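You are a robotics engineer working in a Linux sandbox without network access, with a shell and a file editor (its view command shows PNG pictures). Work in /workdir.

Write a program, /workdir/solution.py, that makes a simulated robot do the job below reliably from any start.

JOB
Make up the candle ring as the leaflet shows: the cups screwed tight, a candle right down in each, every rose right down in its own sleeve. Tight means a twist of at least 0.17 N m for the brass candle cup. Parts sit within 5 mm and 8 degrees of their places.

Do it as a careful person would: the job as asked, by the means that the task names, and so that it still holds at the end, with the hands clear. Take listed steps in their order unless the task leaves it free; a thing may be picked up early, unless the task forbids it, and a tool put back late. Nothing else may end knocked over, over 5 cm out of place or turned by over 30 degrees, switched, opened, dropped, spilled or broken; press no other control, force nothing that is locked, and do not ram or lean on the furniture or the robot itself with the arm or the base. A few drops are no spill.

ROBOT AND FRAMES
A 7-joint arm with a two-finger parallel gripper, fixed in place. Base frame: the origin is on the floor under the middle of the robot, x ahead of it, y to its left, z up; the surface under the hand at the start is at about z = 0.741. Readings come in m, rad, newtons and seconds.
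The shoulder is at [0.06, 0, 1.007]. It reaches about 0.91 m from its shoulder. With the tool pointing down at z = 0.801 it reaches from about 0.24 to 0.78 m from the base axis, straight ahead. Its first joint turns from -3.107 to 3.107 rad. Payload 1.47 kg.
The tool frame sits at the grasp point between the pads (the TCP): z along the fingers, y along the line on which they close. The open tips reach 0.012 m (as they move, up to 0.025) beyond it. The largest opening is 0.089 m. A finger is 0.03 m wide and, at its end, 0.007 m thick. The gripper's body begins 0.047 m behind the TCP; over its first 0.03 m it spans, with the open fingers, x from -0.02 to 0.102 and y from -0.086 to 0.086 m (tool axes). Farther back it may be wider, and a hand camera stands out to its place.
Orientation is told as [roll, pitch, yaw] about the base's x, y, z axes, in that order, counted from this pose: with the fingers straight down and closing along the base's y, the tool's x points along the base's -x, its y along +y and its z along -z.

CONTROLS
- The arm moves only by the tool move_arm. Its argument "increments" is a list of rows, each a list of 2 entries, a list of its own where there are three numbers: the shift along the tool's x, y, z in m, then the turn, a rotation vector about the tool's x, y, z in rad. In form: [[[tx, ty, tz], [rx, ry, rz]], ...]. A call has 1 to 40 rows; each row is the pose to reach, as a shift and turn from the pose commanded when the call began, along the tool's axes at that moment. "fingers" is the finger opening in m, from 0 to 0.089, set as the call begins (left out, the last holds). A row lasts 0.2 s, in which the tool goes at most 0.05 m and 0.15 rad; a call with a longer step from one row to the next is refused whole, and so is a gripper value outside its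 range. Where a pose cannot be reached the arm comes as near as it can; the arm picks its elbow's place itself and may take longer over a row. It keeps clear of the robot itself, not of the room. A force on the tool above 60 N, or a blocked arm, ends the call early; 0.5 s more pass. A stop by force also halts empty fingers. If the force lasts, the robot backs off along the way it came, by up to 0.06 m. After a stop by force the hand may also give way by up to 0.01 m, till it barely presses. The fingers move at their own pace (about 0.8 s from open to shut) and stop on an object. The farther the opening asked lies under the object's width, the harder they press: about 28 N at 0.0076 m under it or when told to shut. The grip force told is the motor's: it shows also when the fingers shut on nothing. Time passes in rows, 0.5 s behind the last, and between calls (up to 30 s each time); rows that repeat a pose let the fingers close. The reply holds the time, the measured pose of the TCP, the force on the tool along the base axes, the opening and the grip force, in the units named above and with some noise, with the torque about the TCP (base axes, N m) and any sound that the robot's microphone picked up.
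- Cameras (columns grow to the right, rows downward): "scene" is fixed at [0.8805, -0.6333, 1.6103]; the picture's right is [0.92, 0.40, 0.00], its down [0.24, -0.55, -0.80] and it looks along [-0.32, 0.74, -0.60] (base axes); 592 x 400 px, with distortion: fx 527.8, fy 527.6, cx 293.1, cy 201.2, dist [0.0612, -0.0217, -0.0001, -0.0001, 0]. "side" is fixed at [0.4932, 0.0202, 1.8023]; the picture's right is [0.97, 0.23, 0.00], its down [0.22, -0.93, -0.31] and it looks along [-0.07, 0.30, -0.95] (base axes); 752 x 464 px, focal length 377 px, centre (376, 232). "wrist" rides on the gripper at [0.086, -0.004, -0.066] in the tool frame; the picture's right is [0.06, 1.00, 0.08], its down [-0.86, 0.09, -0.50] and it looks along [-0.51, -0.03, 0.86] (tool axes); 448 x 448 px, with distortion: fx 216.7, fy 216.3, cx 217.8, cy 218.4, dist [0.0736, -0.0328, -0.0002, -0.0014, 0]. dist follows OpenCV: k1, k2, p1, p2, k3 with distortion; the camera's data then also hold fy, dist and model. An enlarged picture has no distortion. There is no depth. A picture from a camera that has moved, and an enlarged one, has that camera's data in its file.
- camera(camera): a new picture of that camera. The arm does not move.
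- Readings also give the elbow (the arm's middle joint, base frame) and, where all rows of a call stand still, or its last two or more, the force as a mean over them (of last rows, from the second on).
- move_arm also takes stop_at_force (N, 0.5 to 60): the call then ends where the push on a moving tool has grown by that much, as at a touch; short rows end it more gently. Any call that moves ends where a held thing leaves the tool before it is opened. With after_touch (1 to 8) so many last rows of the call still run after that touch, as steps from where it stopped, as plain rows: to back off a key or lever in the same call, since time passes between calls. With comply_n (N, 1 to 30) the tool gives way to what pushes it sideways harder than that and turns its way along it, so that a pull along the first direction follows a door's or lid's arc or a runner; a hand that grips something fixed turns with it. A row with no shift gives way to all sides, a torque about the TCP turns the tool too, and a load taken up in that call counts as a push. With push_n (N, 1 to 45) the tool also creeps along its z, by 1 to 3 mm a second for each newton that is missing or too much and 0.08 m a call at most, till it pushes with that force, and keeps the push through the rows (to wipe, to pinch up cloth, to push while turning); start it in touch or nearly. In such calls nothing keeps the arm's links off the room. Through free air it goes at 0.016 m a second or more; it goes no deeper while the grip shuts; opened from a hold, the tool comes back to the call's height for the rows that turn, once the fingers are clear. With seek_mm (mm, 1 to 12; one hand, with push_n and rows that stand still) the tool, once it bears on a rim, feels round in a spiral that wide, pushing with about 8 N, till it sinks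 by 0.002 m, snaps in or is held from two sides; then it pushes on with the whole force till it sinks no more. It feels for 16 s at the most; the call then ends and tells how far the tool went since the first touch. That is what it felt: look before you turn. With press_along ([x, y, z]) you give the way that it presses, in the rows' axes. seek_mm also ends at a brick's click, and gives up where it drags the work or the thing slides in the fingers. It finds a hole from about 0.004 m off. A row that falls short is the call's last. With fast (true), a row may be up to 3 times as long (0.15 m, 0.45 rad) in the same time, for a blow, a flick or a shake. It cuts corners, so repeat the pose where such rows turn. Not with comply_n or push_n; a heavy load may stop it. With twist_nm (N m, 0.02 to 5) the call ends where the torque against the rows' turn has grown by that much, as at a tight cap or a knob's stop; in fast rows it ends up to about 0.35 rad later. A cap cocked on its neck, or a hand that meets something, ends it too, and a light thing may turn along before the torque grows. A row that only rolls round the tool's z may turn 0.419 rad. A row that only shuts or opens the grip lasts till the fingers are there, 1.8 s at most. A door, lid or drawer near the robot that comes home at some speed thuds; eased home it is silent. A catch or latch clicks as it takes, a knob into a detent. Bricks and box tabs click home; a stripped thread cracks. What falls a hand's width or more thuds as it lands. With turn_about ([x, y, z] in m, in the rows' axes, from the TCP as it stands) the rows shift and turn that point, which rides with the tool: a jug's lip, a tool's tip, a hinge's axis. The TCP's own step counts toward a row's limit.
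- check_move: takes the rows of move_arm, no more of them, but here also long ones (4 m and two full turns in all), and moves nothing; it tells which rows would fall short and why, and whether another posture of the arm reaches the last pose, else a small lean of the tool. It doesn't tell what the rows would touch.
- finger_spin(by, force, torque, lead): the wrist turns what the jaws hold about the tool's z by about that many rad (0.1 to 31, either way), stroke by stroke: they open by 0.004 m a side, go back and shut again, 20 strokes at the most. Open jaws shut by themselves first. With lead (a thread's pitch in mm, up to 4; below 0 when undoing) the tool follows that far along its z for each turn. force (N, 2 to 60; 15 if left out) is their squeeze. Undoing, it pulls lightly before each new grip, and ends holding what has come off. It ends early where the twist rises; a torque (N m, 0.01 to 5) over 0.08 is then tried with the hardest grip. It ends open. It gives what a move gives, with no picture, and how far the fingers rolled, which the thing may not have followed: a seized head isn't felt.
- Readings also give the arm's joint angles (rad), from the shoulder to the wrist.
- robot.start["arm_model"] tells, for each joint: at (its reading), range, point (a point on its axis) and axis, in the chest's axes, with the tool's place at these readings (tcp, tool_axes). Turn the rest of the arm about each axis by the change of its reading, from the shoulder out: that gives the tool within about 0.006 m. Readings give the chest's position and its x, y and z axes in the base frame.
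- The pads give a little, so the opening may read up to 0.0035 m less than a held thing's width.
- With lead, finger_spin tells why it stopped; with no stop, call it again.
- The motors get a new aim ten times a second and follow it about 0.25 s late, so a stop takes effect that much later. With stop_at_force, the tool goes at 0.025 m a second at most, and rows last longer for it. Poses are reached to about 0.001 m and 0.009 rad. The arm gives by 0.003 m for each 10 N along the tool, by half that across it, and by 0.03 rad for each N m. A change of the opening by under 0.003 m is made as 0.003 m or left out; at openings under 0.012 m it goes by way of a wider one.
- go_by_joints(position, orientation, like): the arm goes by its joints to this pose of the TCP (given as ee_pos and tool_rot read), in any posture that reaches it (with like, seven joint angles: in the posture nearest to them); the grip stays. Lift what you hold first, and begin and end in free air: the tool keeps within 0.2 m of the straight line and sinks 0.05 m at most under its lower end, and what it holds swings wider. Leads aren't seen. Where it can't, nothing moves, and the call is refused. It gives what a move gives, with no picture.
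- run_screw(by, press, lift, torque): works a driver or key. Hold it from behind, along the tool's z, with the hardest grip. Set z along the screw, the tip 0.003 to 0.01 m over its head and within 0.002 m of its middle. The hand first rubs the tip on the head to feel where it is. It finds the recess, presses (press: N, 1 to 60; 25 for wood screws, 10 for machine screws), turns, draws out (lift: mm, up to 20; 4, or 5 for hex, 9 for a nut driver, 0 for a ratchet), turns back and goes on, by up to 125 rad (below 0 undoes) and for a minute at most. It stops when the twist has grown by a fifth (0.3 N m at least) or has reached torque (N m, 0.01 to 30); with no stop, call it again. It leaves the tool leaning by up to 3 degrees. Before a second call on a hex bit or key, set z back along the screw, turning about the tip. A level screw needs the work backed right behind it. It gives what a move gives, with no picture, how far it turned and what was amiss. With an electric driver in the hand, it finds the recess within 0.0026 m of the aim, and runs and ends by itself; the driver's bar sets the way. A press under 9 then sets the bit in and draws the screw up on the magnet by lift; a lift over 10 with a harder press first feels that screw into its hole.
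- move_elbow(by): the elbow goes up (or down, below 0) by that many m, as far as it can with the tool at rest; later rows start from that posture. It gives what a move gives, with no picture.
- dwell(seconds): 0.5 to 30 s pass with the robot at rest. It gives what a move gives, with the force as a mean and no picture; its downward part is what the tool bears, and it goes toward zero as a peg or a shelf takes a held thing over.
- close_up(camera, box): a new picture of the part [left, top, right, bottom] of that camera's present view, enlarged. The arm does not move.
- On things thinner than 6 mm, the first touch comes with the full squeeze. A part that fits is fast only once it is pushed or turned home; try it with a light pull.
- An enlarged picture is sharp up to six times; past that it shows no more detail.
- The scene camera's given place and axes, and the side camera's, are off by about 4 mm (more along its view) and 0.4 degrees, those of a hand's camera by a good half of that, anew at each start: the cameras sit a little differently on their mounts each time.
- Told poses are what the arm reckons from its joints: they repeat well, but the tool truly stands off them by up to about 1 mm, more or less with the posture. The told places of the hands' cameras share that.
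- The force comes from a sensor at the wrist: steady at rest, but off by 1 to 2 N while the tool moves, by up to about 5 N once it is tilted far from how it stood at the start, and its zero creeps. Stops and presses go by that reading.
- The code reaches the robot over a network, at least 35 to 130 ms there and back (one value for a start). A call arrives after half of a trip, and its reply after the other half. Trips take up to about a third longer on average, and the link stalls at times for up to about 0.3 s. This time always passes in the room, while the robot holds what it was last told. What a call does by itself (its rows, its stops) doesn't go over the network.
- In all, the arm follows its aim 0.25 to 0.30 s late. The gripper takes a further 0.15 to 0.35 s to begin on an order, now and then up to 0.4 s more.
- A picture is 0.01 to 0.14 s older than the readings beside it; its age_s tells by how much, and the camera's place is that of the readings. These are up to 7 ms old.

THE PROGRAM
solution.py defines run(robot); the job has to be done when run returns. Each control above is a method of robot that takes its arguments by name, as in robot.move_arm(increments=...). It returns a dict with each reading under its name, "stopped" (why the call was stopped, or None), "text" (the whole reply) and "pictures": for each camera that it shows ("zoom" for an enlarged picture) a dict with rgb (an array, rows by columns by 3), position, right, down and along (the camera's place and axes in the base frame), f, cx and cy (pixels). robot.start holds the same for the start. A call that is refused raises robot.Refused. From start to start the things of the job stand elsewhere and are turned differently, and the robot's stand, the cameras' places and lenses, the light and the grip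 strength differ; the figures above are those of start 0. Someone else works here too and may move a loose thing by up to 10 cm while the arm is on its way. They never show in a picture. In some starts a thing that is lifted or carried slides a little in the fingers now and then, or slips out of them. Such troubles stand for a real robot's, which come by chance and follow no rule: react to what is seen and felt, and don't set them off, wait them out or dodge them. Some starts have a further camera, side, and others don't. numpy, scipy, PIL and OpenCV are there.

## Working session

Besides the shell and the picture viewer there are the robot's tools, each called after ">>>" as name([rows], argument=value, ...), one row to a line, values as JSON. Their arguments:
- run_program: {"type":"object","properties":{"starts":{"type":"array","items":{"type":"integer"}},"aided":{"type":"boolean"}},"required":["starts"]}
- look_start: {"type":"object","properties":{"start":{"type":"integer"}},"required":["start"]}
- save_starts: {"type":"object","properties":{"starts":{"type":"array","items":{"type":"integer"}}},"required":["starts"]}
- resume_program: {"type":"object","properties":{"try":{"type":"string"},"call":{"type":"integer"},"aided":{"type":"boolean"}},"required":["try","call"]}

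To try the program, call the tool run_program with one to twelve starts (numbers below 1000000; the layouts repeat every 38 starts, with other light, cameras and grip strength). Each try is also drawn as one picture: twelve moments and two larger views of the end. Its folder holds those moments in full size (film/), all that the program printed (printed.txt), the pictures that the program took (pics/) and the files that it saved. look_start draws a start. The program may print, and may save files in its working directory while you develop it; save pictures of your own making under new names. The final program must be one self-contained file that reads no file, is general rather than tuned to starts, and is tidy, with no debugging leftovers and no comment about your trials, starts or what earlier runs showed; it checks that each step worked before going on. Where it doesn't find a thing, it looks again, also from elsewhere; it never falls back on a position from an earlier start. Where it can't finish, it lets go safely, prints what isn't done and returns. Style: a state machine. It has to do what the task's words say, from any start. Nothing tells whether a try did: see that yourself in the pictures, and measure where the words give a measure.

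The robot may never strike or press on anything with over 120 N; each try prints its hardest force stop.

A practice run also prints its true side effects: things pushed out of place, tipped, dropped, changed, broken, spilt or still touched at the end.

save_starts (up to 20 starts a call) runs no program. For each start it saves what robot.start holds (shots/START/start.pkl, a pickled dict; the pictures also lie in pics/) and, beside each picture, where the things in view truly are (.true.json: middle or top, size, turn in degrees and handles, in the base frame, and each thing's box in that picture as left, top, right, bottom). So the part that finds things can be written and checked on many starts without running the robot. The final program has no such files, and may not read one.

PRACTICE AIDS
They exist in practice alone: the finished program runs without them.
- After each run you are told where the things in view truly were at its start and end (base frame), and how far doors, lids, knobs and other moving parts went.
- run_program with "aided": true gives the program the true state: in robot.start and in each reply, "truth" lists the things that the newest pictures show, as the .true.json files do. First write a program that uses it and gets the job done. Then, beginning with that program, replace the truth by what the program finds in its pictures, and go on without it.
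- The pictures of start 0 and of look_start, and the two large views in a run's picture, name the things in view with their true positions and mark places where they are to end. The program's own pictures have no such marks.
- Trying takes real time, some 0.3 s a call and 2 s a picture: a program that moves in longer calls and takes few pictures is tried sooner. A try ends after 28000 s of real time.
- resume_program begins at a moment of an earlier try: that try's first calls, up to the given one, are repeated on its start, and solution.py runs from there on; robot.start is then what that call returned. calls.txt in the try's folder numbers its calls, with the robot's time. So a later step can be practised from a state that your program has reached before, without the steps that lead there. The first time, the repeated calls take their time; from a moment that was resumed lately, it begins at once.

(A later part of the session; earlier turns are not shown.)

```bash
cd /workdir && cat src/50_parts.py
```

```text
# ---------------------------------------------------------------- the parts

class Part(Body):
    """A part of the kit. Its axis runs from the foot, which goes into the ring, to the top.

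    The tables of each kind are in catalogue size. CENTRE is the station by which the part
    is sighted. MOUTH is the foot's height as it meets its seat, ENTRY how far it then slides
    in and REST its height in the end. GRIPS are rows of station, width and cost, of which
    only the first leaves the foot free. BITES say how far the finger tips go past the station
    and SLANTS how far the fingers may lean from the axis, in degrees, the best first.
    TILTS are the angles from upright at which the part can be left on the table.
    """

    PLAIN = 0.5
    TILTS = (0, 90)

    def __init__(self, name, ring, palette, centre, axis=UP):
        self.name, self.ring, self.palette = name, ring, palette
        self.tall, self.wide = ring.tall, ring.wide
        super().__init__(centre, axis, self.CYLINDERS, self.RIMS, self.CONES)
        size = np.array([ring.tall, ring.tall, ring.wide])
        self.cylinders, self.rims, self.cones = self.cylinders * size, self.rims * size[1:], self.cones * size[1:]
        self.put(centre, axis)
        self.seated = self.gripped = False

    @property
    def centre(self):
        return self.at(self.CENTRE * self.tall)

    @property
    def bottom(self):
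        """The height of the part's lowest point."""
        return np.min(self.at(self.cylinders[:, :2])[..., 2] - self.cylinders[:, 2:] * norm(self.axis[:2]))

    def colour(self, rgb):
        return self.palette.yellow(rgb)

    def laid(self, spot, axis):
        """The part as it would lie on the table over this spot."""
        return self.posed(spot + UP * (self.ring.table - self.posed(spot, axis).bottom), axis)

    def put(self, centre, axis):
        self.foot, self.axis = centre - unit(axis) * self.CENTRE * self.tall, unit(axis)

    def posed(self, centre, axis):
        other = copy.copy(self)
        other.put(centre, axis)
        return other

    def refine(self, views, doubts, span, axes=np.eye(3), guess=None):
        """Fits the pose to the edges and tells the share of them that was found.

        The doubts are those of a shift along and a turn about the given axes; the fit may
        start from a guess at the part's axis.
        """
        def model(numbers):
            return self.posed(self.centre + axes @ numbers[:3], turn(axes @ numbers[3:]) @ self.axis)

        start = 0.0 if guess is None else np.append(np.zeros(3), turn_vector(swing(self.axis, guess)) @ axes)
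        numbers, share = fit_edges(views, model, doubts, span, start)
        self.put(model(numbers).centre, model(numbers).axis)
        return share

    def patch(self, view, span):
        """The point beside the centre, at most the span off, where a view shows the part's colour, or None."""
        step, radius = 0.0007, 0.0186 * self.wide
        grid = lattice(self.centre, span + 1.6 * radius, step, *across(unit(self.centre - view.eye)))
        colour = self.colour(view.sample(grid)) * view.shows(grid)
        fill = band_mean(colour, 0, radius / step) - band_mean(colour, 1.3 * radius / step, 1.6 * radius / step)
        fill *= norm(grid - self.centre) < span
        if fill.max() < 0.35:
            return None
        colour *= norm(grid - grid[np.unravel_index(fill.argmax(), fill.shape)]) < 1.35 * radius
        return np.tensordot(colour, grid) / colour.sum()

    def centre_on_colour(self, views):
        """Moves the part to where the views show its colour, and tells which of them do."""
        rays = {view: unit(patch - view.eye) for view in views if (patch := self.patch(view, 0.015)) is not None}
        while len(rays) > 1:
            centre, misses = crossing([view.eye for view in rays], list(rays.values()))
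            if misses.max() < 0.005:
                self.put(centre, self.axis)
                return list(rays)
            del rays[list(rays)[misses.argmax()]]
        return []

    def spot(self, view):
        """The point near the centre at which a view shows the part, or None."""
        seen = copy.copy(self)
        return seen.centre if seen.refine([view], [0.004, 0.004, 0.001] + [0.01] * 3, 0.01) > self.PLAIN else None

    def shows_in(self, view):
        """Whether a view shows the part where it is thought to be."""
        spot = self.spot(view)
        return spot is not None and norm(np.cross(spot - self.centre, unit(spot - view.eye))) < 0.005

    def measure_in_hand(self, view, tool):
        """Finds how the part sits between the fingers, which leave it little play across them."""
        return self.refine([view], [0.0015, 0.001, 0.002, 0.04, 0.04, 0.04], 0.01, tool)


class Stud(Part):
    """The ring's threaded pin on its collar."""

    CYLINDERS = [(0.0, 0.005, 0.0085), (0.006, 0.015, 0.0029)]
    RIMS = [(0.005, 0.0085), (0.006, 0.0073)]
    CONES = [(0.006, 0.0029, 0.014, 0.0029)]
    CENTRE, REST = 0.006, 0.0484


class Cup(Part):
    CYLINDERS = [(0.0, 0.0135, 0.0128), (0.0135, 0.0165, 0.0214), (0.0165, 0.037, 0.0132)]
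    RIMS = [(0.0, 0.003), (0.0, 0.013), (0.0165, 0.0216), (0.037, 0.0136), (0.037, 0.0102)]
    CONES = []
    CENTRE, MOUTH, ENTRY, REST = 0.02, 0.0643, 0.0065, 0.0555
    GRIPS = [(0.029, 0.0263, 0.0), (0.036, 0.0263, 0.5), (0.002, 0.0256, 1.0), (0.015, 0.0428, 1.5)]
    BITES = (0.008, 0.005, 0.002)
    SLANTS, SLANT_COST = (0, 10, -10, 20, -20, 30, 40), 0.15
    PLAIN = 0.65
    TILTS = (0, 58, 108)

    def shape_scores(self, view, axes):
        """How well the cup's silhouette covers the brass in a view, for each of these axes."""
        plane = np.array(across(unit(self.centre - view.eye)))
        grid = lattice(self.centre, 0.032, 0.0016, *plane)
        brass = ((self.colour(view.sample(grid)) - 0.5) * view.shows(grid)).ravel()
        shadows = (axes @ plane.T @ [1, 1j])[:, None]
        points = ((grid - self.centre) @ plane.T @ [1, 1j]).ravel() * np.exp(-1j * np.angle(shadows))
        inside = False
        for start, end, radius in self.cylinders:
            middle = (start + end) / 2 - self.CENTRE * self.tall
            beyond = (np.abs(points.real - middle * np.abs(shadows)) - (end - start) / 2 * np.abs(shadows)).clip(0)
            inside = inside | (beyond ** 2 < (radius ** 2 - points.imag ** 2) * (1.001 - np.abs(shadows) ** 2))
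        return inside @ brass

    def measure(self, views):
        """Finds the cup, whichever way it lies, in views from several sides; tells how well."""
        tries = [self.posed(self.centre, UP)]
        shares = [tries[0].refine(views, [0.01] * 3 + [0.02] * 3, 0.012)]
        if shares[0] < 0.85 and self.centre_on_colour(views):
            axes = all_ways(1200)
            scores = sum(self.shape_scores(view, axes) for view in views)
            for _ in range(3):
                tries.append(self.posed(self.centre, axes[scores.argmax()]))
                scores[axes @ tries[-1].axis > 0.9] = -np.inf
                shares.append([tries[-1].refine(views, [0.004] * 3 + [0.2] * 3, span) for span in (0.005, 0.001)][-1])
        best = tries[np.argmax(shares)]
        self.put(best.centre, best.axis)
        return max(shares)


class Candle(Part):
    CYLINDERS = [(0.0, 0.05, 0.0095), (0.05, 0.103, 0.0086), (0.103, 0.117, 0.003)]
    RIMS = [(0.0, 0.0098)]
    CONES = [(0.0, 0.0098, 0.024, 0.0098), (0.024, 0.0098, 0.06, 0.0093),
             (0.06, 0.0093, 0.103, 0.0086), (0.103, 0.0086, 0.117, 0.0029)]
    CENTRE, MOUTH, ENTRY, REST = 0.07, 0.0925, 0.022, 0.0705
    GRIPS = [(0.08, 0.0185, 0.0), (0.055, 0.019, 0.5)]
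    BITES = (0.016, 0.006, 0.003)
    SLANTS, SLANT_COST = (0, 10, -10, 20, -20, 30, 40, 50), 0.03

    def image(self, view):
        return super().image(view) * np.float32(self.palette.neutral(view.rgb))[..., None]

    def hides(self, points, eye):
        """A candle that stands by itself has its foot in a hole."""
        buried = (points - self.foot) @ self.axis < self.ENTRY * self.tall
        return super().hides(points, eye) | (buried & (self.axis[2] > 0.95 and not self.gripped))

    def measure(self, views):
        return self.refine(views, [0.005, 0.005, 0.001] + [0.02] * 3, 0.008)


class Rose(Part):
    """Its head is too ragged for an outline and is sighted by colour."""

    CYLINDERS = [(0.0, 0.035, 0.00256), (0.037, 0.065, 0.0186)]
    RIMS = []
    CONES = [(0.002, 0.00256, 0.027, 0.00256)]
    CENTRE, MOUTH, ENTRY, REST = 0.052, 0.072, 0.0235, 0.0485
    GRIPS = [(0.0505, 0.0372, 0.0), (0.015, 0.005, 2.0)]
    BITES = (0.012, 0.009, 0.005)
    SLANTS, SLANT_COST = (30, 35, 40, 45, 50, 55, 20, 10), 0.05
    TILTS = (88, 70, 50)

    def colour(self, rgb):
        return getattr(self.palette, self.name.split()[0])(rgb)

    def image(self, view):
        return np.dstack([super().image(view), np.float32(0.4 * self.palette.green(view.rgb))])

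    def outline(self, eye):
        points, tangents = super().outline(eye)
        radius, toward = self.cylinders[0, 2], unit(eye - self.foot)
        side = unit(np.cross(self.axis, toward))
        spokes = heading(np.linspace(0.5, np.pi - 0.5, 7))[:, :2] @ [side, np.cross(side, toward)]
        return np.vstack([points, self.at(radius) + radius * spokes]), np.vstack([tangents, np.cross(toward, spokes)])

    def stem_scores(self, views, axes):
        """How well a green stem shows in the views, for each of these axes through the head."""
        points = self.centre - axes[:, None] * np.linspace(0.024, 0.05, 9)[:, None] * self.tall
        scores = []
        for view in views:
            toward = unit(self.centre - view.eye)
            green = cv2.GaussianBlur(np.float32(self.palette.green(view.rgb)), (0, 0),
                                     0.001 * view.focal / view.depth(self.centre))
            aside = 0.0055 * self.wide * unit(np.cross(axes, toward))[:, None]
            ridge = view.sample(points, green) - sum(view.sample(points + k * aside, green) for k in (-1, 1)) / 2
            plain = view.shows(points) & (norm(np.cross(points - self.centre, toward)) > 0.022 * self.wide)
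            scores.append(((ridge - 0.15) * plain).mean(1))
        return np.mean(scores, 0)

    def measure(self, views):
        views = self.centre_on_colour(views)
        if not views:
            return 0.0
        axes = all_ways(6000)
        feet = self.centre[2] - axes[:, 2] * self.CENTRE * self.tall - self.ring.table
        unsupported = ramp(-feet, 0.003, 0.008) + ramp(feet, 0.003, 0.008) * ramp(axes[:, 2], 0.5, 0.8)
        scores = self.stem_scores(views, axes) - 0.06 * unsupported
        if scores.max() < 0.04:
            return 0.0
        self.put(self.centre, axes[scores.argmax()])
        return self.refine(views, [0.0015] * 3 + [0.1] * 3, 0.003)

    def spot(self, view):
        head = self.patch(view, 0.01)
        stem_gone = abs(self.axis[2]) < 0.9 and self.stem_scores([view], self.axis[None])[0] < -0.02
        return None if stem_gone else head

    def measure_in_hand(self, view, tool):
        axes = turn(np.outer(np.linspace(-0.4, 0.4, 41), np.cross(self.axis, tool[:, 1]))) @ self.axis
        guess = axes[np.argmax(self.stem_scores([view], axes) - norm(axes - self.axis) ** 2)]
        return self.refine([view], [0.001, 0.001, 0.001, 0.05, 0.02, 0.05], 0.012, tool, guess)


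def vote(views, points, images):
    """The mean that the views' images have where they show these tables of points."""
    total, count = 0.0, 0.5
    for view, image in zip(views, images):
        shown = np.all([view.shows(table) for table in points], 0)
        total = total + shown * np.min([view.sample(table, image) for table in points], 0)
        count = count + shown
    return np.float32(total / count)


class Overview:
    """What a sweep of pictures shows on the table."""

    STEP = 0.003

    def __init__(self, views, ring, palette):
        self.views, self.ring, self.palette = views, ring, palette
        self.grid = lattice(at_height(ring.centre, ring.table), 0.66, self.STEP)

    def images(self, colour):
        return [colour(cv2.GaussianBlur(np.float32(view.rgb), (0, 0), 0.7)) for view in self.views]

    def ring_motion(self, seated):
        """The shift and turn that bring the ring's seats to where they, or the parts in them, show."""
        ring = self.ring
        shifts, angles = lattice(0.0, 0.15, 0.002), np.arange(-50, 51) * DEG
        scores = np.zeros((len(angles), *shifts.shape[:2]))
        for seat in np.append(Ring.SLEEVES, Ring.STUDS):
            point, colour, radius = ring.seat(seat), self.palette.pale, 0.008
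            if seat in Ring.STUDS:
                point, colour = ring.seat(seat, Stud.REST + Stud.CENTRE), self.palette.yellow
            for part in seated:
                if not isinstance(part, Candle) and norm((part.centre - point)[:2]) < 0.01:
                    point, colour, radius = part.centre, part.colour, 0.018
            votes = vote(self.views, [self.grid + (point[2] - self.grid[..., 2:]) * UP], self.images(colour))
            votes = band_mean(votes ** 2, 0, radius * ring.wide / self.STEP)
            for score, angle in zip(scores, angles):
                cells = (shifts + ring.centre + turn(UP * angle) @ (point - ring.centre) - self.grid[0, 0]) / self.STEP
                score += cv2.remap(votes, np.float32(cells[..., :2]), None, cv2.INTER_LINEAR).clip(0) ** 0.5 / 9
        if scores.max() < 0.3:
            return None
        best, row, column = np.unravel_index(scores.argmax(), scores.shape)
        return shifts[row, column], angles[best]

    def bare_spots(self, corners):
        """Places with nothing on the table round about, within the outline of these points."""
        bare = vote(self.views, [self.grid], self.images(self.palette.bare))
        spots = self.grid[::8, ::8][band_mean(bare > 0.5, 0, 0.045 / self.STEP)[::8, ::8] > 0.9]
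        return spots[Delaunay(corners[:, :2]).find_simplex(spots[:, :2]) >= 0]

    def blocks(self):
        """The broad and the narrow wooden block that the kit comes with, or None for each."""
        ring, found = self.ring, []
        height = 0.0285 * ring.tall
        wood = vote(self.views, [self.grid + height * UP, self.grid], self.images(self.palette.wood))
        wood = ramp(wood, 0.1, 0.5) * (ring.plate().distance(self.grid) > 0.001)
        for half in np.array([[0.104, 0.067], [0.104, 0.027]]) * ring.wide:
            best, most = None, 0.6
            for angle in np.arange(0, 180, 1.5) * DEG:
                gaps = Block(np.zeros(3), [*half, height], angle).distance(lattice(0.0, 0.17, self.STEP))
                inside, about = gaps < 0, (gaps > 0) & (gaps < 0.012)
                score = cv2.filter2D(wood, -1, inside / inside.sum() - about / about.sum())
                if score.max() > most:
                    centre = self.grid[np.unravel_index(score.argmax(), score.shape)]
                    best, most = Block(centre, [*half, height], angle), score.max()
            if best is not None:
                wood *= best.distance(self.grid) > 0.003
            found.append(best)
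        return found

    def candles_in(self, block):
        """The candles that hide the block's holes."""
        ring = self.ring
        holes = block.centre + np.outer([-0.0705, 0.0, 0.0705], block.axes[:, 0]) * ring.wide
        woods = [self.palette.wood(self.colours(lattice(hole + 0.036 * ring.tall * UP, 0.004, 0.002))) for hole in holes]
        return [Candle("candle", ring, self.palette, hole + UP * (0.01 + Candle.CENTRE) * ring.tall)
                for hole, wood in zip(holes, woods) if wood.mean() < 0.4]

    def colours(self, points):
        """The colours that the views show at a table of points."""
        return np.vstack([view.sample(points)[view.shows(points)] for view in self.views])

    def blobs(self, colour):
        """The middles of things of this colour that are about as large as a cup or a rose."""
        images, radius = self.images(colour), 0.016 * self.ring.wide / (2 * self.STEP)
        levels = [self.grid[::2, ::2] + UP * height for height in np.arange(0.012, 0.125, 0.007)]
        votes = ndimage.gaussian_filter1d([vote(self.views, [level], images) for level in levels], 1.0, axis=0)
        cores = np.array([band_mean(layer ** 2, 0, radius) for layer in votes])
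        scores = cores - np.array([band_mean(layer ** 2, 1.6 * radius, 2.2 * radius) for layer in votes])
        return [(levels[cores[:, row, column].argmax()][row, column], scores.max(0)[row, column])
                for row, column in peaks(scores.max(0), 1.7 * radius, 0.17, 8)]
```

```bash
cd /workdir && cat src/60_room.py src/70_scout.py src/80_planner.py
```

```text
# ---------------------------------------------------------------- the room

def fine_detail(view):
    """A view's local contrast at half size, with a fourth channel that is 1 where it is valid."""
    logs = np.log(cv2.pyrDown(np.float32(view.rgb)) + 15)
    valid = cv2.erode(view.unmasked[::2, ::2] * (logs.max(2) > 2.8), disc(2))
    return np.dstack([np.tanh(6 * (logs - cv2.GaussianBlur(logs, (0, 0), 2.0))), np.float32(valid)])


def edge_points(view, others):
    """Where the edges of a view lie in space, found by sweeping a level plane through the others."""
    own, details = fine_detail(view), [fine_detail(other) for other in others]
    size = len(own)
    corners = view.middle + np.array([[-50, -50], [50, -50], [50, 50], [-50, 50]])
    nearness = np.arange(0.7, 10.0, 0.06)
    costs = np.empty((len(nearness), size, size), np.float32)
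    for index, near in enumerate(nearness):
        plane = view.on_level(corners, view.eye[2] - 1 / near)
        total, count = 0.15, 0.5
        for other, detail in zip(others, details):
            warp = cv2.getPerspectiveTransform(np.float32(other.project(plane) / 2), np.float32(corners / 2))
            warped = cv2.warpPerspective(detail, warp, (size, size))
            unlike = cv2.blur(cv2.transform(cv2.absdiff(warped, own), np.array([[1, 1, 1, 0]]) / 3), (5, 5))
            total, count = total + np.minimum(unlike, 0.45) * warped[..., 3], count + warped[..., 3]
        costs[index] = total / count
    grey = cv2.pyrDown(view.rgb)
    rows, columns = np.nonzero((cv2.Canny(grey, 25, 50) > 0) * own[..., 3])
    costs = costs[:, rows, columns]
    best = costs.argmin(0)
    rival = np.where(np.abs(np.arange(len(nearness))[:, None] - best) > 4, costs, 1.0).min(0)
    sure = costs.min(0) < 0.8 * rival
    rays = view.ray(2 * np.column_stack([columns, rows])[sure])
    return view.eye - rays / rays[:, 2:] / nearness[best[sure], None]


def point_cloud(views):
    """The edge points on which several views agree."""
    clouds = [edge_points(view, sorted(views, key=lambda other: norm(other.eye - view.eye))[1:5])
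              for view in views]
    points = np.vstack(clouds)
    votes = sum(np.isfinite(cKDTree(cloud).query(points, distance_upper_bound=0.008)[0]) for cloud in clouds)
    points = points[votes >= 2]
    return points[cKDTree(points).query_ball_point(points, 0.02, return_length=True) >= 8]


class Block:
    """An upright box, turned by an angle."""

    def __init__(self, centre, half, angle=0.0):
        self.centre, self.half, self.axes = np.array(centre), np.array(half), turn(UP * angle)

    def distance(self, points):
        return box_distance(*np.moveaxis(np.abs((points - self.centre) @ self.axes) - self.half, -1, 0))


class Room:
    """What the arm has to keep off. Until the table has been surveyed, the floor is set high."""

    CELL = 0.01

    def __init__(self, floor):
        self.floor = floor
        self.fixtures = [Block([0.0, 0.045, 0.37], [0.17, 0.175, 0.37]),
                         Body([-0.11, 0.175, 0.0], UP, [0.0, 1.6, 0.025])]
        self.ring, self.blocks, self.parts = None, [], []
        self.corner, self.field = None, None
        self.tabletop, self.spots = [], []

    def move_ring(self, shift, angle=0.0):
        """Moves the ring with its parts. A change of height holds for all that stands on the table."""
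        ring, rise = self.ring, shift * UP
        for part in self.parts:
            carried = ring.centre + shift + turn(UP * angle) @ (part.centre - ring.centre)
            part.put(carried if part.seated else part.centre + rise, part.axis)
        ring.centre, ring.bow = ring.centre + shift, ring.bow + angle
        self.floor = ring.table

    def set_clutter(self, points):
        """Takes these points for the tops of things that stand on the table."""
        self.corner = np.array([-0.5, -1.0, self.floor])
        cells = np.int32(np.round((points - self.corner) / self.CELL))
        tops = np.zeros((170, 220), np.float32)
        cells = cells[np.all((cells[:, :2] >= 0) & (cells[:, :2] < tops.shape), 1)]
        np.maximum.at(tops, tuple(cells[:, :2].T), cells[:, 2] + 1)
        filled = np.arange(65) < cv2.morphologyEx(tops, cv2.MORPH_CLOSE, disc(4))[..., None]
        self.field = np.float32(ndimage.distance_transform_edt(~filled) - 1.0) * self.CELL

    def distance(self, points, ignore=()):
        """How far the points are from the nearest thing, the floor and the ignored aside."""
        gaps = np.min([fixture.distance(points) for fixture in self.fixtures], 0)
        if self.field is not None:
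            cells = np.moveaxis((points - self.corner) / self.CELL, -1, 0)
            gaps = np.minimum(gaps, ndimage.map_coordinates(self.field, cells, order=1, mode="nearest"))
        for things, reach in ((self.parts, 0.15), (self.blocks + [self.ring], 0.25)):
            for thing in things:
                if thing is not None and thing not in ignore:
                    near = norm(points - thing.centre) < reach
                    gaps[near] = np.minimum(gaps[near], thing.distance(points[near]))
        return gaps


# ---------------------------------------------------------------- looking about

class Scout:
    """Carries the hand camera about and keeps the room up to date."""

    def __init__(self, arm):
        self.arm, self.room = arm, arm.room
        self.shoulder = arm.chain.shoulder
        self.level = arm.place[2] - 0.28
        self.palette = None
        self.dice = np.random.default_rng(0)

    @property
    def ring(self):
        return self.room.ring

    def outward(self, point):
        return bearing(point - self.shoulder)

    def look_from(self, eye, yaw, lean, target=None, radius=None):
        """A picture from about this place, or None if the arm cannot get there."""
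        options = list(itertools.product((0.0, -0.05, 0.05, -0.1), (0.0, 0.25, -0.25)))
        try:
            self.arm.aim([eye + shift * heading(self.outward(eye)) for shift, _ in options],
                         [attitude(yaw, lean + more) for _, more in options], np.abs(options) @ [30, 4])
        except Trouble:
            return None
        return self.arm.picture(target, radius)

    def rough_ring(self, centre):
        """The ring, as two pictures from either side of this place show it."""
        sightings = []
        for yaw in self.outward(centre) + np.array([-1.3, 1.3, 0.0]):
            view = self.look_from(centre + 0.1 * heading(yaw) + 0.38 * UP, yaw, 15 * DEG)
            for middle, radius in find_wreaths(view, self.level)[:1] if view else ():
                self.palette = Palette(table_colour(view, middle))
                view = self.arm.picture(middle, 1.7 * radius)
                ring = find_ring(view, self.palette, middle, radius)
                sightings += [(view, ring)] if ring else []
            if len(sightings) == 2:
                (view, ring), (_, other) = sightings
                centre, misses = crossing(*zip(*((v.eye, unit(r.centre - v.eye)) for v, r in sightings)))
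                if misses.max() < 0.008 and abs(wrap(ring.bow - other.bow)) < 0.1:
                    return Ring(centre, ring.radius * view.depth(centre) / view.depth(ring.centre), ring.bow)
                sightings.pop(0)
        return None

    def search_ring(self):
        for reach, yaw in itertools.product((0.48, 0.56), (0.4, -0.1, 0.85, -0.6, 1.3, -1.1)):
            view = self.look_from(at_height(self.shoulder + reach * heading(yaw), self.level + 0.46), yaw, 30 * DEG)
            for centre, _ in find_wreaths(view, self.level) if view else ():
                self.room.ring = self.rough_ring(centre)
                if self.ring is not None:
                    return
        raise Trouble("the ring is nowhere to be seen")

    def measure_ring(self):
        """Looks at the ring from all round, which also shows how the camera truly sits."""
        ring, views = self.ring, []
        self.room.floor = ring.centre[2] + 0.09
        for side, lean, slant in np.array([(140, 0, 20), (90, -20, 35), (70, 40, -10), (0, 0, 20), (0, 50, -25),
                                           (-70, 40, -10), (-90, -20, 35), (-140, 0, 20)]) * DEG:
            yaw = self.outward(ring.centre) + side
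            eye = ring.centre + 0.29 * (np.sin(slant) * heading(yaw) + np.cos(slant) * UP)
            views.append(self.look_from(eye, yaw, lean, ring.centre, 1.35 * ring.radius))
        views = list(filter(None, views))
        self.arm.fix = calibrate(views, self.palette, ring)
        measure_height(views, ring)

    def sweep(self):
        """Pictures of the whole table, from well above it."""
        ring, views = self.ring, []
        self.arm.fingers(WIDE_OPEN)
        reach = max(norm((ring.centre - self.shoulder)[:2]), 0.46)
        for out, span, lean in ((-0.07, -1.05, 5), (0.01, 0.95, 40), (0.09, -0.8, 55)):
            for yaw in self.outward(ring.centre) + np.linspace(-1, 1, 7) * span * (0.46 / reach) ** 0.7:
                eye = at_height(self.shoulder + (reach + out) * heading(yaw), ring.table + 0.43)
                views.append(self.look_from(eye, yaw, lean * DEG))
        views = list(filter(None, views))
        if len(views) < 10:
            raise Trouble("too little of the table could be looked at")
        return views

    def close_views(self, point, radius, away=0.27):
        """Two or three enlarged pictures of a place, aslant from different sides."""
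        options = np.array(list(itertools.product(round_about(24), np.array([52, 40]) * DEG, np.array([-20, 0]) * DEG)))
        yaws, slants, leans = options.T
        rays = heading(yaws) * np.sin(slants)[:, None] + np.outer(np.cos(slants), UP)
        tools = np.array([attitude(yaw, lean) for yaw, lean in zip(yaws, leans)])
        below = at_height(point, max(point[2] - 0.04, self.ring.table + 0.01))
        sight = self.room.distance(below + np.linspace(0.04, 0.22, 10)[:, None, None] * rays)
        costs = ramp(sight, 0.03, 0.0).sum(0) - 3 * slants + self.dice.uniform(0, 0.3, len(yaws))
        views = []
        while len(views) < 3 and np.isfinite(costs).any():
            left = np.flatnonzero(np.isfinite(costs))
            try:
                chosen = left[self.arm.aim(point + away * rays[left], tools[left], costs[left])]
            except Trouble:
                break
            views.append(self.arm.picture(point, radius))
            apart = np.abs(wrap(yaws - yaws[chosen]))
            costs = np.where(apart < 50 * DEG, np.inf, costs + (apart > 140 * DEG))
        return views

    def inspect(self, guesses):
        """The first of these guesses at one thing that a close look bears out, or None."""
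        views = self.close_views(guesses[0].centre, 0.075 * self.ring.tall)
        return next((part for part in guesses if len(views) > 1 and part.measure(views) > part.PLAIN), None)

    def survey(self, wanted):
        """Maps the table, and finds the loose parts of the wanted names."""
        room, ring, palette = self.room, self.ring, self.palette
        overview = Overview(self.sweep(), ring, palette)
        known = [part for part in room.parts if not part.seated]
        room.parts = [part for part in room.parts if part.seated]
        motion = overview.ring_motion(room.parts)
        print("   ring motion", motion)
        if motion is not None and norm(motion[0]) + ring.radius * abs(motion[1]) > 0.006:
            room.move_ring(*motion)
        broad, narrow = overview.blocks()
        room.blocks = [block for block in (broad, narrow) if block]
        if broad:
            red, blue = palette.tints(overview.colours(lattice(broad.centre + broad.half[2] * UP, 0.03, 0.005)))
            palette.wood_yellow = np.median(-blue - 1.3 * red)
        hints = [[candle] for candle in (overview.candles_in(narrow) if narrow else ())]
        for colour in ("yellow", "pink", "purple"):
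            for point, _ in overview.blobs(getattr(palette, colour)):
                hints.append([Cup("cup", ring, palette, point)] * (colour == "yellow")
                             + [Rose(f"{colour} rose", ring, palette, point)])
        cloud = point_cloud(overview.views)
        cloud = cloud[cloud[:, 2] > ring.table + 0.025]
        room.floor = ring.table
        room.set_clutter(np.vstack([cloud] + [part.at(part.cylinders[-1, 1]) for part, *_ in hints]))
        missing = list(wanted)
        for guesses in hints:
            names, centre = [part.name for part in guesses], guesses[0].centre
            if not set(names) & set(missing) or any(norm(part.centre - centre) < 0.02 for part in room.parts):
                continue
            same = [part for part in known if part.name in names and norm(part.centre - centre) < 0.015]
            part = same[0] if same else self.inspect(guesses)
            if part is not None and part.name in missing:
                missing.remove(part.name)
                room.parts.append(part)
        room.field = None
        room.set_clutter(cloud[room.distance(cloud) > 0.018])
        room.tabletop += [thing.centre for thing in room.parts + room.blocks] + list(ring.seat(Ring.SLEEVES))
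        room.spots = list(overview.bare_spots(np.array(room.tabletop)))

    def follow_ring(self, views, seat):
        """Corrects the ring's pose by what close views show of its seats; tells whether that was enough."""
        ring, sightings = self.ring, []
        for view, angle in itertools.product(views, np.append(Ring.SLEEVES, Ring.STUDS)):
            point = ring.seat(angle)
            marks = [part for part in self.room.parts if part.seated and norm((part.centre - point)[:2]) < 0.01]
            if angle in Ring.STUDS:
                marks = [part for part in marks if isinstance(part, Cup)]
                marks.append(Stud("stud", ring, self.palette, ring.seat(angle, Stud.REST + Stud.CENTRE)))
            if not view.shows(lattice(point, 0.005, 0.005)).all() or marks and isinstance(marks[0], Rose):
                continue
            spot = marks[0].spot(view) if marks else spot_sleeve(view, self.palette, point, ring.wide, 0.01)
            if spot is not None:
                sightings.append((angle, marks[0].centre if marks else point, spot, unit(spot - view.eye)))
        if len(sightings) < 2:
            return False
        angles, old, new, rays = map(np.array, zip(*sightings))
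        doubts = 0.0002 + 0.006 * norm(ring.seat(angles) - ring.seat(seat))

        def residuals(numbers):
            moved = ring.centre + numbers[:3] + (old - ring.centre) @ turn(UP * numbers[3]).T
            misses = np.cross(moved - new, rays) / doubts[:, None]
            return np.append(np.arcsinh(misses), numbers / [0.004, 0.004, 0.0007 * len(views) ** 2, 0.03])

        numbers = least_squares(residuals, np.zeros(4), x_scale=0.01).x
        print("   ring", np.int32(angles / DEG + .5), (numbers[:3] * 1000).round(1), round(numbers[3] / DEG, 2), "res", np.abs(residuals(numbers)[:-4]).max().round(1))
        self.room.move_ring(numbers[:3], numbers[3])
        return True


# ---------------------------------------------------------------- choosing grips

class Hold:
    """A way for a part to sit between the fingers: its centre and axis in the tool frame."""

    ROLLS = round_about(24)

    def __init__(self, part, station, width, bite, slant, cost):
        self.part, self.width, self.slant, self.cost = part, width, slant, cost
        self.axis = -np.array([np.sin(slant), 0.0, np.cos(slant)])
        aside = -np.clip(np.sin(2 * slant), -0.8, 0.8) * (part.BITES[0] - bite)
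        pinch = np.array([aside, 0.0, finger_reach(width) - bite * min(part.tall, 1.0)])
        self.centre = pinch + self.axis * (part.CENTRE - station) * part.tall

    def held(self, place, tool):
        """The part as it stands when the tool has this pose."""
        return self.part.posed(place + tool @ self.centre, tool @ self.axis)

    def note(self, part, place, tool):
        self.centre, self.axis = (part.centre - place) @ tool, part.axis @ tool

    def hull(self):
        part, spokes = self.part.posed(self.centre, self.axis), heading(round_about(8))[:, :2] @ across(self.axis)
        return np.vstack([part.at(station) + radius * spokes for start, end, radius in part.cylinders
                          for station in np.linspace(start, end, 3)])

    def fits(self, lens):
        """Whether the shut hand touches the part with its pads alone."""
        balls = hand_balls(self.width + 0.002, lens)
        return np.all(self.part.posed(self.centre, self.axis).distance(balls[:, :3]) > balls[:, 3] + 0.0003)

    def poses(self, centre, axis):
        """The tool's poses, all round the part's axis, that put the part at this pose."""
        def frame(along, side):
            return np.stack(np.broadcast_arrays(along, side, np.cross(along, side)), -1)

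        own = frame(self.axis, unit([0.0, 1.0, 0.0] - self.axis * self.axis[1]))
        tools = frame(axis, heading(self.ROLLS)[:, :2] @ across(axis)) @ own.T
        return centre - tools @ self.centre, tools


Stance = namedtuple("Stance", "cost hold place tool posture opening")


class Planner:
    """Chooses how the hand takes a part and how it puts it down."""

    def __init__(self, arm):
        self.arm, self.room = arm, arm.room
        self.shunned = []

    def holds(self, part, anyhow=False):
        """The holds that serve to seat a part, or all that serve to move it."""
        slants, price = (range(-180, 180, 15), 0.0) if anyhow else (part.SLANTS, part.SLANT_COST)
        holds = [Hold(part, station, width * part.wide, bite, slant * DEG,
                      cost + 0.3 * shallow + price * abs(slant - slants[0]))
                 for station, width, cost in (part.GRIPS if anyhow else part.GRIPS[:1])
                 for shallow, bite in enumerate(part.BITES) for slant in slants]
        return [hold for hold in holds if hold.fits(self.arm.lens[0])]

    def stances(self, holds, pose):
        """The free and reachable stances of the hand about a part in this pose, the best first."""
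        arm, found = self.arm, []
        if not holds:
            return found
        places, tools = map(np.concatenate, zip(*(hold.poses(pose.centre, pose.axis) for hold in holds)))
        owners = np.repeat(holds, len(Hold.ROLLS))
        above = tools[:, 2, 2] < -0.4
        places, tools, owners = places[above], tools[above], owners[above]
        if not above.any():
            return found
        postures, reached = arm.chain.solve(places, tools)
        reached &= arm.chain.solve(places + HOVER * UP, tools, postures)[1]
        dislike = 0.4 * arm.effort(postures) + ramp(postures[:, 3], 0.9, 0.5) + ramp(np.abs(postures[:, 6]), 2.7, 3.1)
        dislike += 2.0 * ramp(between(tools[:, :, 2], -UP), 30 * DEG, 66 * DEG) ** 2
        for failed in self.shunned:
            alike = ramp(between(tools[:, :, 0], failed.tool[:, 0]), 1.0, 0.0)
            dislike += 2.0 * alike * (norm(places - failed.place) < 0.04)
        for hold in holds:
            own = np.flatnonzero(reached & (owners == hold))
            if len(own) == 0:
                continue
            low = arm.gaps(postures[own], hold.width, [hold.part])[1]
            for play, extra in ((0.02, 0.0), (0.009, 0.4)):
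                gaps, floors = arm.gaps(postures[own], hold.width + play, [hold.part])
                costs = hold.cost + extra + 2.5 * ramp(gaps, 0.014, 0.0) ** 2 + dislike[own]
                found += [Stance(cost, hold, places[k], tools[k], postures[k], hold.width + play)
                          for k, cost, free in zip(own, costs, np.min([gaps, floors, low], 0) > 0.002) if free]
        return sorted(found, key=lambda stance: stance.cost)

    def for_both(self, holds, part, goal):
        """The stances for taking a part whose holds also serve to put it at the goal's pose."""
        takes = self.stances(holds, part)
        puts = self.stances(list({take.hold: None for take in takes}), goal)
        later = {put.hold: put.cost - put.hold.cost for put in reversed(puts)}
        takes = [take._replace(cost=take.cost + later[take.hold]) for take in takes if take.hold in later]
        return sorted(takes, key=lambda take: take.cost)

    def parkings(self, part):
        """Poses on the bare table from which a part is easy to take, the best first."""
        room, shoulder = self.room, self.arm.chain.shoulder
        spots = np.reshape([at_height(spot, room.floor + 0.02) for spot in room.spots], (-1, 3))
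        space = room.distance(spots, [part])
        costs = ramp(space, 0.12, 0.03) + 3 * np.abs(norm((spots - shoulder)[:, :2]) - 0.48) + norm(spots - part.centre)
        chosen = []
        for index in np.argsort(costs):
            if space[index] > 0.035 and len(chosen) < 3 and all(norm(spots[index] - spot) > 0.08 for spot in chosen):
                chosen.append(spots[index])
        for tilt, spot in itertools.product(np.array(part.TILTS) * DEG, chosen):
            poses = [part.laid(spot, np.cos(tilt) * UP + np.sin(tilt) * way) for way in heading(round_about(8 if tilt else 1))]
            yield from sorted(poses, key=lambda pose: min([s.cost for s in self.stances(self.holds(part), pose)], default=np.inf))

    def detour(self, part):
        """Stances for taking an awkwardly lying part and a handier pose for it, or None."""
        holds = list({take.hold: None for take in self.stances(self.holds(part, True), part)})
        for pose in self.parkings(part) if holds else ():
            stances = self.for_both(holds, part, pose)
            if stances:
                return stances, pose
        return None
```

```bash
cd /workdir && cat src/90_job.py
```

```text
# ---------------------------------------------------------------- the job

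class Step:
    """One part of a name that belongs at one seat of the ring."""

    def __init__(self, name, angle):
        self.name, self.angle = name, angle
        self.part, self.tight = None, False

    @property
    def done(self):
        return self.part is not None and (self.tight or self.name != "cup")

    def __str__(self):
        return f"the {self.name} at {self.angle / DEG:.0f} degrees from the bow"


class Job:
    """The state machine. Each state does one thing, checks it and returns the next state."""

    TIGHT = 0.17  # N m, as the task asks
    TIGHTEN_TO = 0.29
    PATIENCE = 8  # setbacks in a row; three times as many in all

    def __init__(self, robot):
        self.room = Room(robot.start["ee_pos"][2] - 0.12)
        self.arm = Arm(robot, self.room)
        self.scout, self.planner = Scout(self.arm), Planner(self.arm)
        self.steps, self.step = [], None
        self.stances, self.stance, self.parking = [], None, None
        self.setbacks = self.all_setbacks = self.offers = 0
        self.idle_twist = 0.0

    @property
    def ring(self):
        return self.room.ring

    @property
    def held(self):
        return self.arm.load.held(self.arm.place, self.arm.tool)

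    @property
    def mouth(self):
        """Where the held part's foot meets its seat."""
        return self.ring.seat(self.step.angle, self.held.MOUTH)

    @property
    def sunk(self):
        """How far the held part is into its seat."""
        return self.mouth[2] - self.held.foot[2]

    @property
    def spent(self):
        return self.setbacks >= self.PATIENCE or self.all_setbacks >= 3 * self.PATIENCE

    def run(self):
        state = self.find_ring
        while state is not None:
            state = self.enter(state)

    def enter(self, state):
        try:
            return state()
        except Trouble as trouble:
            print(f"{state.__name__}: {trouble}")
            self.setbacks += 1
            self.all_setbacks += 1
            return self.recover if self.setbacks < self.PATIENCE + 4 else self.finish

    # -- states: looking and planning

    def find_ring(self):
        self.scout.search_ring()
        self.scout.measure_ring()
        return self.read_leaflet

    def read_leaflet(self):
        roses = [("pink rose", 2), ("pink rose", 3), ("yellow rose", 1), ("yellow rose", 4), ("purple rose", 0), ("purple rose", 5)]
        self.steps = ([Step("cup", angle) for angle in Ring.STUDS]
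                      + [Step(name, Ring.SLEEVES[index]) for name, index in roses]
                      + [Step("candle", angle) for angle in Ring.STUDS])
        return self.survey

    def survey(self):
        """Finds the loose parts. One that has dropped into a right seat stays there."""
        self.scout.survey([step.name for step in self.steps if step.part is None])
        for step, part in itertools.product(self.steps, self.room.parts):
            if step.part is None and part.name == step.name and norm(part.foot - self.seated(part, step).foot) < 0.005:
                step.part, part.seated = part, True
        return self.choose

    def choose(self):
        """Takes up the leaflet's next step, and picks the part and the grip for it."""
        self.step = next((step for step in self.steps if not step.done), None)
        self.stance = self.parking = None
        if self.step is None:
            return self.review
        if self.spent:
            return self.finish
        if self.step.part is not None:
            return self.reach_cup
        loose = [part for part in self.room.parts if part.name == self.step.name and not part.seated]
        if not loose:
            raise Trouble(f"no loose {self.step.name} was found")
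        plans = [self.planner.for_both(self.planner.holds(part), part, self.seated(part)) for part in loose]
        if any(plans):
            self.stances = min(filter(None, plans), key=lambda stances: stances[0].cost)
            return self.pick
        for self.stances, self.parking in filter(None, map(self.planner.detour, loose)):
            self.setbacks += 1
            return self.pick
        self.room.parts = [part for part in self.room.parts if part not in loose]
        raise Trouble(f"no {self.step.name} can be gripped as it lies")

    def review(self):
        """Looks the finished ring over; a part that is not in its seat is done again."""
        ring = self.ring
        self.arm.withdraw()
        self.arm.fingers(WIDE_OPEN)
        views = self.scout.close_views(ring.centre + 0.04 * UP, 1.5 * ring.radius, 0.36)
        for step in self.steps:
            part = step.part
            if step.name != "cup" and not any(part.shows_in(view) for view in views):
                print("   review doubts", step)
                seen = self.scout.inspect([copy.copy(part)])
                if seen is None or norm(seen.centre - part.centre) > 0.008:
                    self.room.parts.remove(part)
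                    step.part = None
        if not all(step.done for step in self.steps):
            raise Trouble("not every part is seen in its seat")
        return self.finish

    # -- states: moving a part

    def pick(self):
        arm = self.arm
        hold = self.hover(self.stances).hold
        part = hold.part
        try:
            if not part.shows_in(arm.picture(part.centre, 0.06)):
                raise Trouble(f"the {part.name} is no longer where it was")
            self.descend()
            self.grip(hold)
        finally:
            self.room.parts.remove(part)
        hold.note(part, arm.place, arm.tool)
        hold.centre[1] = 0.0
        arm.load, part.gripped, self.offers = hold, True, 0
        self.room.spots.append(part.centre)
        if arm.feel(arm.place + HOVER * UP, force=12):
            raise Trouble(f"the {part.name} does not come up freely")
        return self.carry if self.parking is None else self.lay_down

    def carry(self):
        self.offers += 1
        self.hover(self.planner.stances([self.arm.load], self.seated(self.held)))
        return self.line_up

    def line_up(self):
        """Sights the seat from two places, and brings the part's foot just over it."""
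        arm, seat, radius = self.arm, self.ring.seat(self.step.angle), 0.09 * self.ring.wide
        self.look_at_hold()
        self.set_foot(self.mouth + 0.045 * UP)
        place, tool = arm.place, arm.tool
        shifts = np.array([(0.045, 0.01), (-0.045, 0.01), (0.03, 0.04), (-0.03, 0.04), (0.0, 0.02)])
        arm.go_to_best(place + shifts @ [tool[:, 1], UP], [tool] * len(shifts), -50 * np.abs(shifts[:, 0]), 0.005)
        views = [arm.picture(seat, radius)]
        arm.line(place, step=0.015)
        if not self.scout.follow_ring(views + [arm.picture(seat, radius)], self.step.angle):
            raise Trouble("the ring is no longer where it was")
        self.set_foot(self.mouth + 0.015 * UP)
        return self.insert

    def insert(self):
        """Lowers the foot into the seat. If it lands beside it, the height of the touch tells
        how far it was misjudged along the line of sight."""
        sight = self.look_at_hold()
        if not self.dip(self.mouth):
            misjudged = np.clip(-self.sunk * sight[2] / (sight[2] ** 2 + 0.06), -0.006, 0.006)
            if not self.dip(self.mouth + misjudged * sight):
                before = self.held.foot
                self.arm.press(4, seek_mm=5)
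                print("   seek", ((self.held.foot - before) * 1000).round(1), "sight", sight.round(2), "sunk", round(self.sunk * 1000, 1))
        return self.press_home

    def press_home(self):
        name, entry = self.step.name, self.held.ENTRY * self.ring.tall
        for force in (10, 20):
            if entry / 2 < self.sunk < entry - 0.003:
                self.arm.press(force, comply_n=2)
                print("   pressed", force, round(self.sunk * 1000, 1))
        if abs(self.sunk - entry) > min(0.005, entry / 2):
            raise Trouble(f"the {name} went {self.sunk * 1000:.0f} mm down, not {entry * 1000:.0f} mm")
        return self.let_go

    def let_go(self):
        """Leaves the part in its seat and sees that it stays there."""
        part = self.seated(self.held)
        self.room.move_ring((self.held.foot - part.foot) * [0.5, 0.5, 0.0])
        part = self.seated(part)
        part.seated, part.gripped = True, False
        self.release()
        self.room.parts.append(part)
        if not part.shows_in(self.look_at_ring()):
            self.room.parts.remove(part)
            raise Trouble(f"the {part.name} did not stay in its seat")
        self.step.part, self.setbacks = part, 0
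        return self.choose

    def put_aside(self):
        """Finds a place on the table for a part that cannot be seated as it is held."""
        for self.parking in self.planner.parkings(self.held):
            if self.planner.stances([self.arm.load], self.parking):
                return self.lay_down
        raise Trouble(f"there is no place to put the {self.held.name} down")

    def lay_down(self):
        arm = self.arm
        stance = self.hover(self.planner.stances([arm.load], self.parking))
        arm.feel(stance.place + 0.012 * UP, stance.tool, force=3)
        if not arm.feel(stance.place - 0.012 * UP, force=3, step=0.0015):
            raise Trouble(f"the {self.held.name} did not meet the table")
        self.release()
        arm.withdraw()
        return self.survey

    # -- states: screwing a cup

    def reach_cup(self):
        """Sets the open fingers squarely about a cup that sits on its pin."""
        cup = self.step.part
        holds = [hold for hold in self.planner.holds(cup) if hold.slant == 0]
        stance = self.hover(self.planner.stances(holds, cup))
        before = cup.centre
        if not cup.shows_in(self.look_at_ring()):
            self.room.parts.remove(cup)
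            self.step.part = None
            raise Trouble("the cup is no longer on its pin")
        thread = (cup.MOUTH - cup.ENTRY - cup.REST) * cup.tall
        self.stance = stance._replace(place=stance.place + cup.centre - before + thread * UP)
        self.descend()
        self.idle_twist = self.arm.twist(4)
        return self.screw

    def screw(self):
        """Turns the cup down its thread, stroke by stroke, until the twist rises."""
        arm, turned = self.arm, 0.0
        while turned < 45:
            self.wind_back()
            arc = arm.free_roll(1, self.stance.opening, [self.step.part])
            if arm.roll(arc, push_n=3, twist_nm=0.1):
                print("   turned", round(turned, 1), "+ of", round(arc, 1))
                return self.tighten
            turned += max(arc, 0.5)
        raise Trouble("the cup does not get tight")

    def tighten(self):
        """Turns on in small steps until two readings in a row show the twist wanted."""
        arm, twists = self.arm, [0.0]
        while len(twists) < 70 and min(twists[-2:]) < self.TIGHTEN_TO:
            if arm.free_roll(1, arm.opening, [self.step.part]) == 0:
                self.wind_back()
            arm.roll(0.03 * (twists[-1] < self.TIGHTEN_TO))
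            twists.append(arm.torque[2] - self.idle_twist)
        print("   twists", *np.int32(np.round(np.array(twists[1:]) * 100)), "idle", self.idle_twist)
        if np.minimum(twists[1:], twists[:-1]).max() < 1.25 * self.TIGHT:
            raise Trouble("the cup does not get tight")
        self.step.tight, self.setbacks = True, 0
        self.room.move_ring((arm.place - self.step.part.centre) * [1, 1, 0])
        self.release()
        self.look_at_ring()
        return self.choose

    # -- states: setbacks and the end

    def recover(self):
        """Gets the hand clear, then tries another way or takes a fresh look."""
        arm = self.arm
        if self.stance is not None:
            self.planner.shunned.append(self.stance)
            if arm.load is None:
                arm.fingers(self.stance.opening)
            self.stance = None
        arm.withdraw()
        if arm.load is not None:
            return self.put_aside if self.spent or self.offers >= 2 or self.parking is not None else self.carry
        if self.spent:
            return self.finish
        return self.survey if self.steps else self.find_ring

    def finish(self):
        left = [str(step) for step in self.steps if not step.done] if self.steps else ["the whole job"]
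        print("Not done: " + "; ".join(left) if left else "The candle ring is made up.")
        return None

    # -- helpers

    def seated(self, part, step=None):
        """The part as it would stand right down in a step's seat."""
        return part.posed(self.ring.seat((step or self.step).angle, part.REST + part.CENTRE), UP)

    def hover(self, stances):
        """Goes to just above the first of these stances that the arm can get to."""
        arm = self.arm
        for self.stance in stances[:8]:
            try:
                if arm.load is None:
                    arm.fingers(self.stance.opening)
                arm.travel(self.stance.place + HOVER * UP, self.stance.tool)
                return self.stance
            except Slipped:
                raise
            except Trouble as trouble:
                print("   hover:", trouble)
                continue
        raise Trouble("the hand finds no way there")

    def descend(self):
        arm, stance = self.arm, self.stance
        if arm.feel(stance.place, stance.tool) and norm(arm.place - stance.place) > 0.003:
            raise Trouble(f"the hand met something on its way down to the {stance.hold.part.name}")
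        arm.settle(stance.place)

    def grip(self, hold):
        self.arm.fingers(0.0)
        if abs(self.arm.opening - hold.width) > 0.001 + 0.2 * hold.width:
            raise Trouble(f"the fingers did not shut on the {hold.part.name}")

    def release(self):
        arm = self.arm
        arm.load = None
        arm.fingers(max(self.stance.opening, arm.opening + 0.008))
        arm.line(arm.place + HOVER * UP, step=0.01)

    def wind_back(self):
        """Takes a new grip on the cup with the wrist turned back as far as it is free to."""
        arm, stance = self.arm, self.stance
        arm.fingers(stance.opening)
        arm.line(at_height(arm.place, stance.place[2]), attitude(bearing(arm.tool[:, 0])))
        arm.roll(-arm.free_roll(-1, stance.opening, [self.step.part]), 0.4)
        self.grip(stance.hold)

    def look_at_hold(self):
        """Sees how the part sits in the fingers, and tells the line of sight to its foot.

        If it seems to have slid, that is checked against another background.
        """
        arm = self.arm
        for _ in range(4):
            view = arm.picture(self.held.at(0.025), 0.05)
            part = self.held
            share = part.measure_in_hand(view, arm.tool)
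            change = norm(part.foot - self.held.foot)
            if change > 0.002 or share < 0.8:
                print("   hold", round(share, 2), ((part.foot - self.held.foot) @ arm.tool * 1000).round(1), (part.axis @ arm.tool).round(2), arm.opening)
            if share > part.PLAIN:
                arm.load.note(part, arm.place, arm.tool)
                if change < 0.002:
                    return unit(part.foot - view.eye)
            arm.line(arm.place + 0.012 * UP)
        raise Trouble(f"the {part.name} is not seen as it should sit in the fingers")

    def look_at_ring(self):
        view = self.arm.picture(self.ring.seat(self.step.angle, 0.085), 0.09 * self.ring.wide)
        self.scout.follow_ring([view], self.step.angle)
        return view

    def set_foot(self, point):
        """Holds the part upright with its foot at this point."""
        arm = self.arm
        tool = swing(self.held.axis, UP) @ arm.tool
        if arm.feel(point - arm.load.held(np.zeros(3), tool).foot, tool, force=6):
            raise Trouble(f"the {self.held.name} met something on its way to the seat")

    def dip(self, aim):
        """Lowers the foot onto a point, pushes lightly, and tells whether it went in."""
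        arm, entry = self.arm, self.held.ENTRY * self.ring.tall
        if self.sunk > -0.008:
            arm.line(arm.place + 0.005 * UP)
        self.set_foot(aim + 0.006 * UP)
        arm.settle(arm.place + aim - self.held.foot)
        for _ in range(3):
            if not arm.feel(arm.place - (entry + 0.007 - self.sunk) * UP, force=3, step=0.0015):
                raise Trouble(f"the {self.held.name} passed beside its seat")
            first = self.sunk
            arm.press(4)
            if self.sunk < first + 0.001 or self.sunk > entry - 0.001:
                break
        print("   dip sunk %.1f -> %.1f of %.1f" % (first * 1000, self.sunk * 1000, entry * 1000), "off", ((self.held.foot - self.mouth)[:2] * 1000).round(1))
        return self.sunk > entry / 2


def run(robot):
    Job(robot).run()
```

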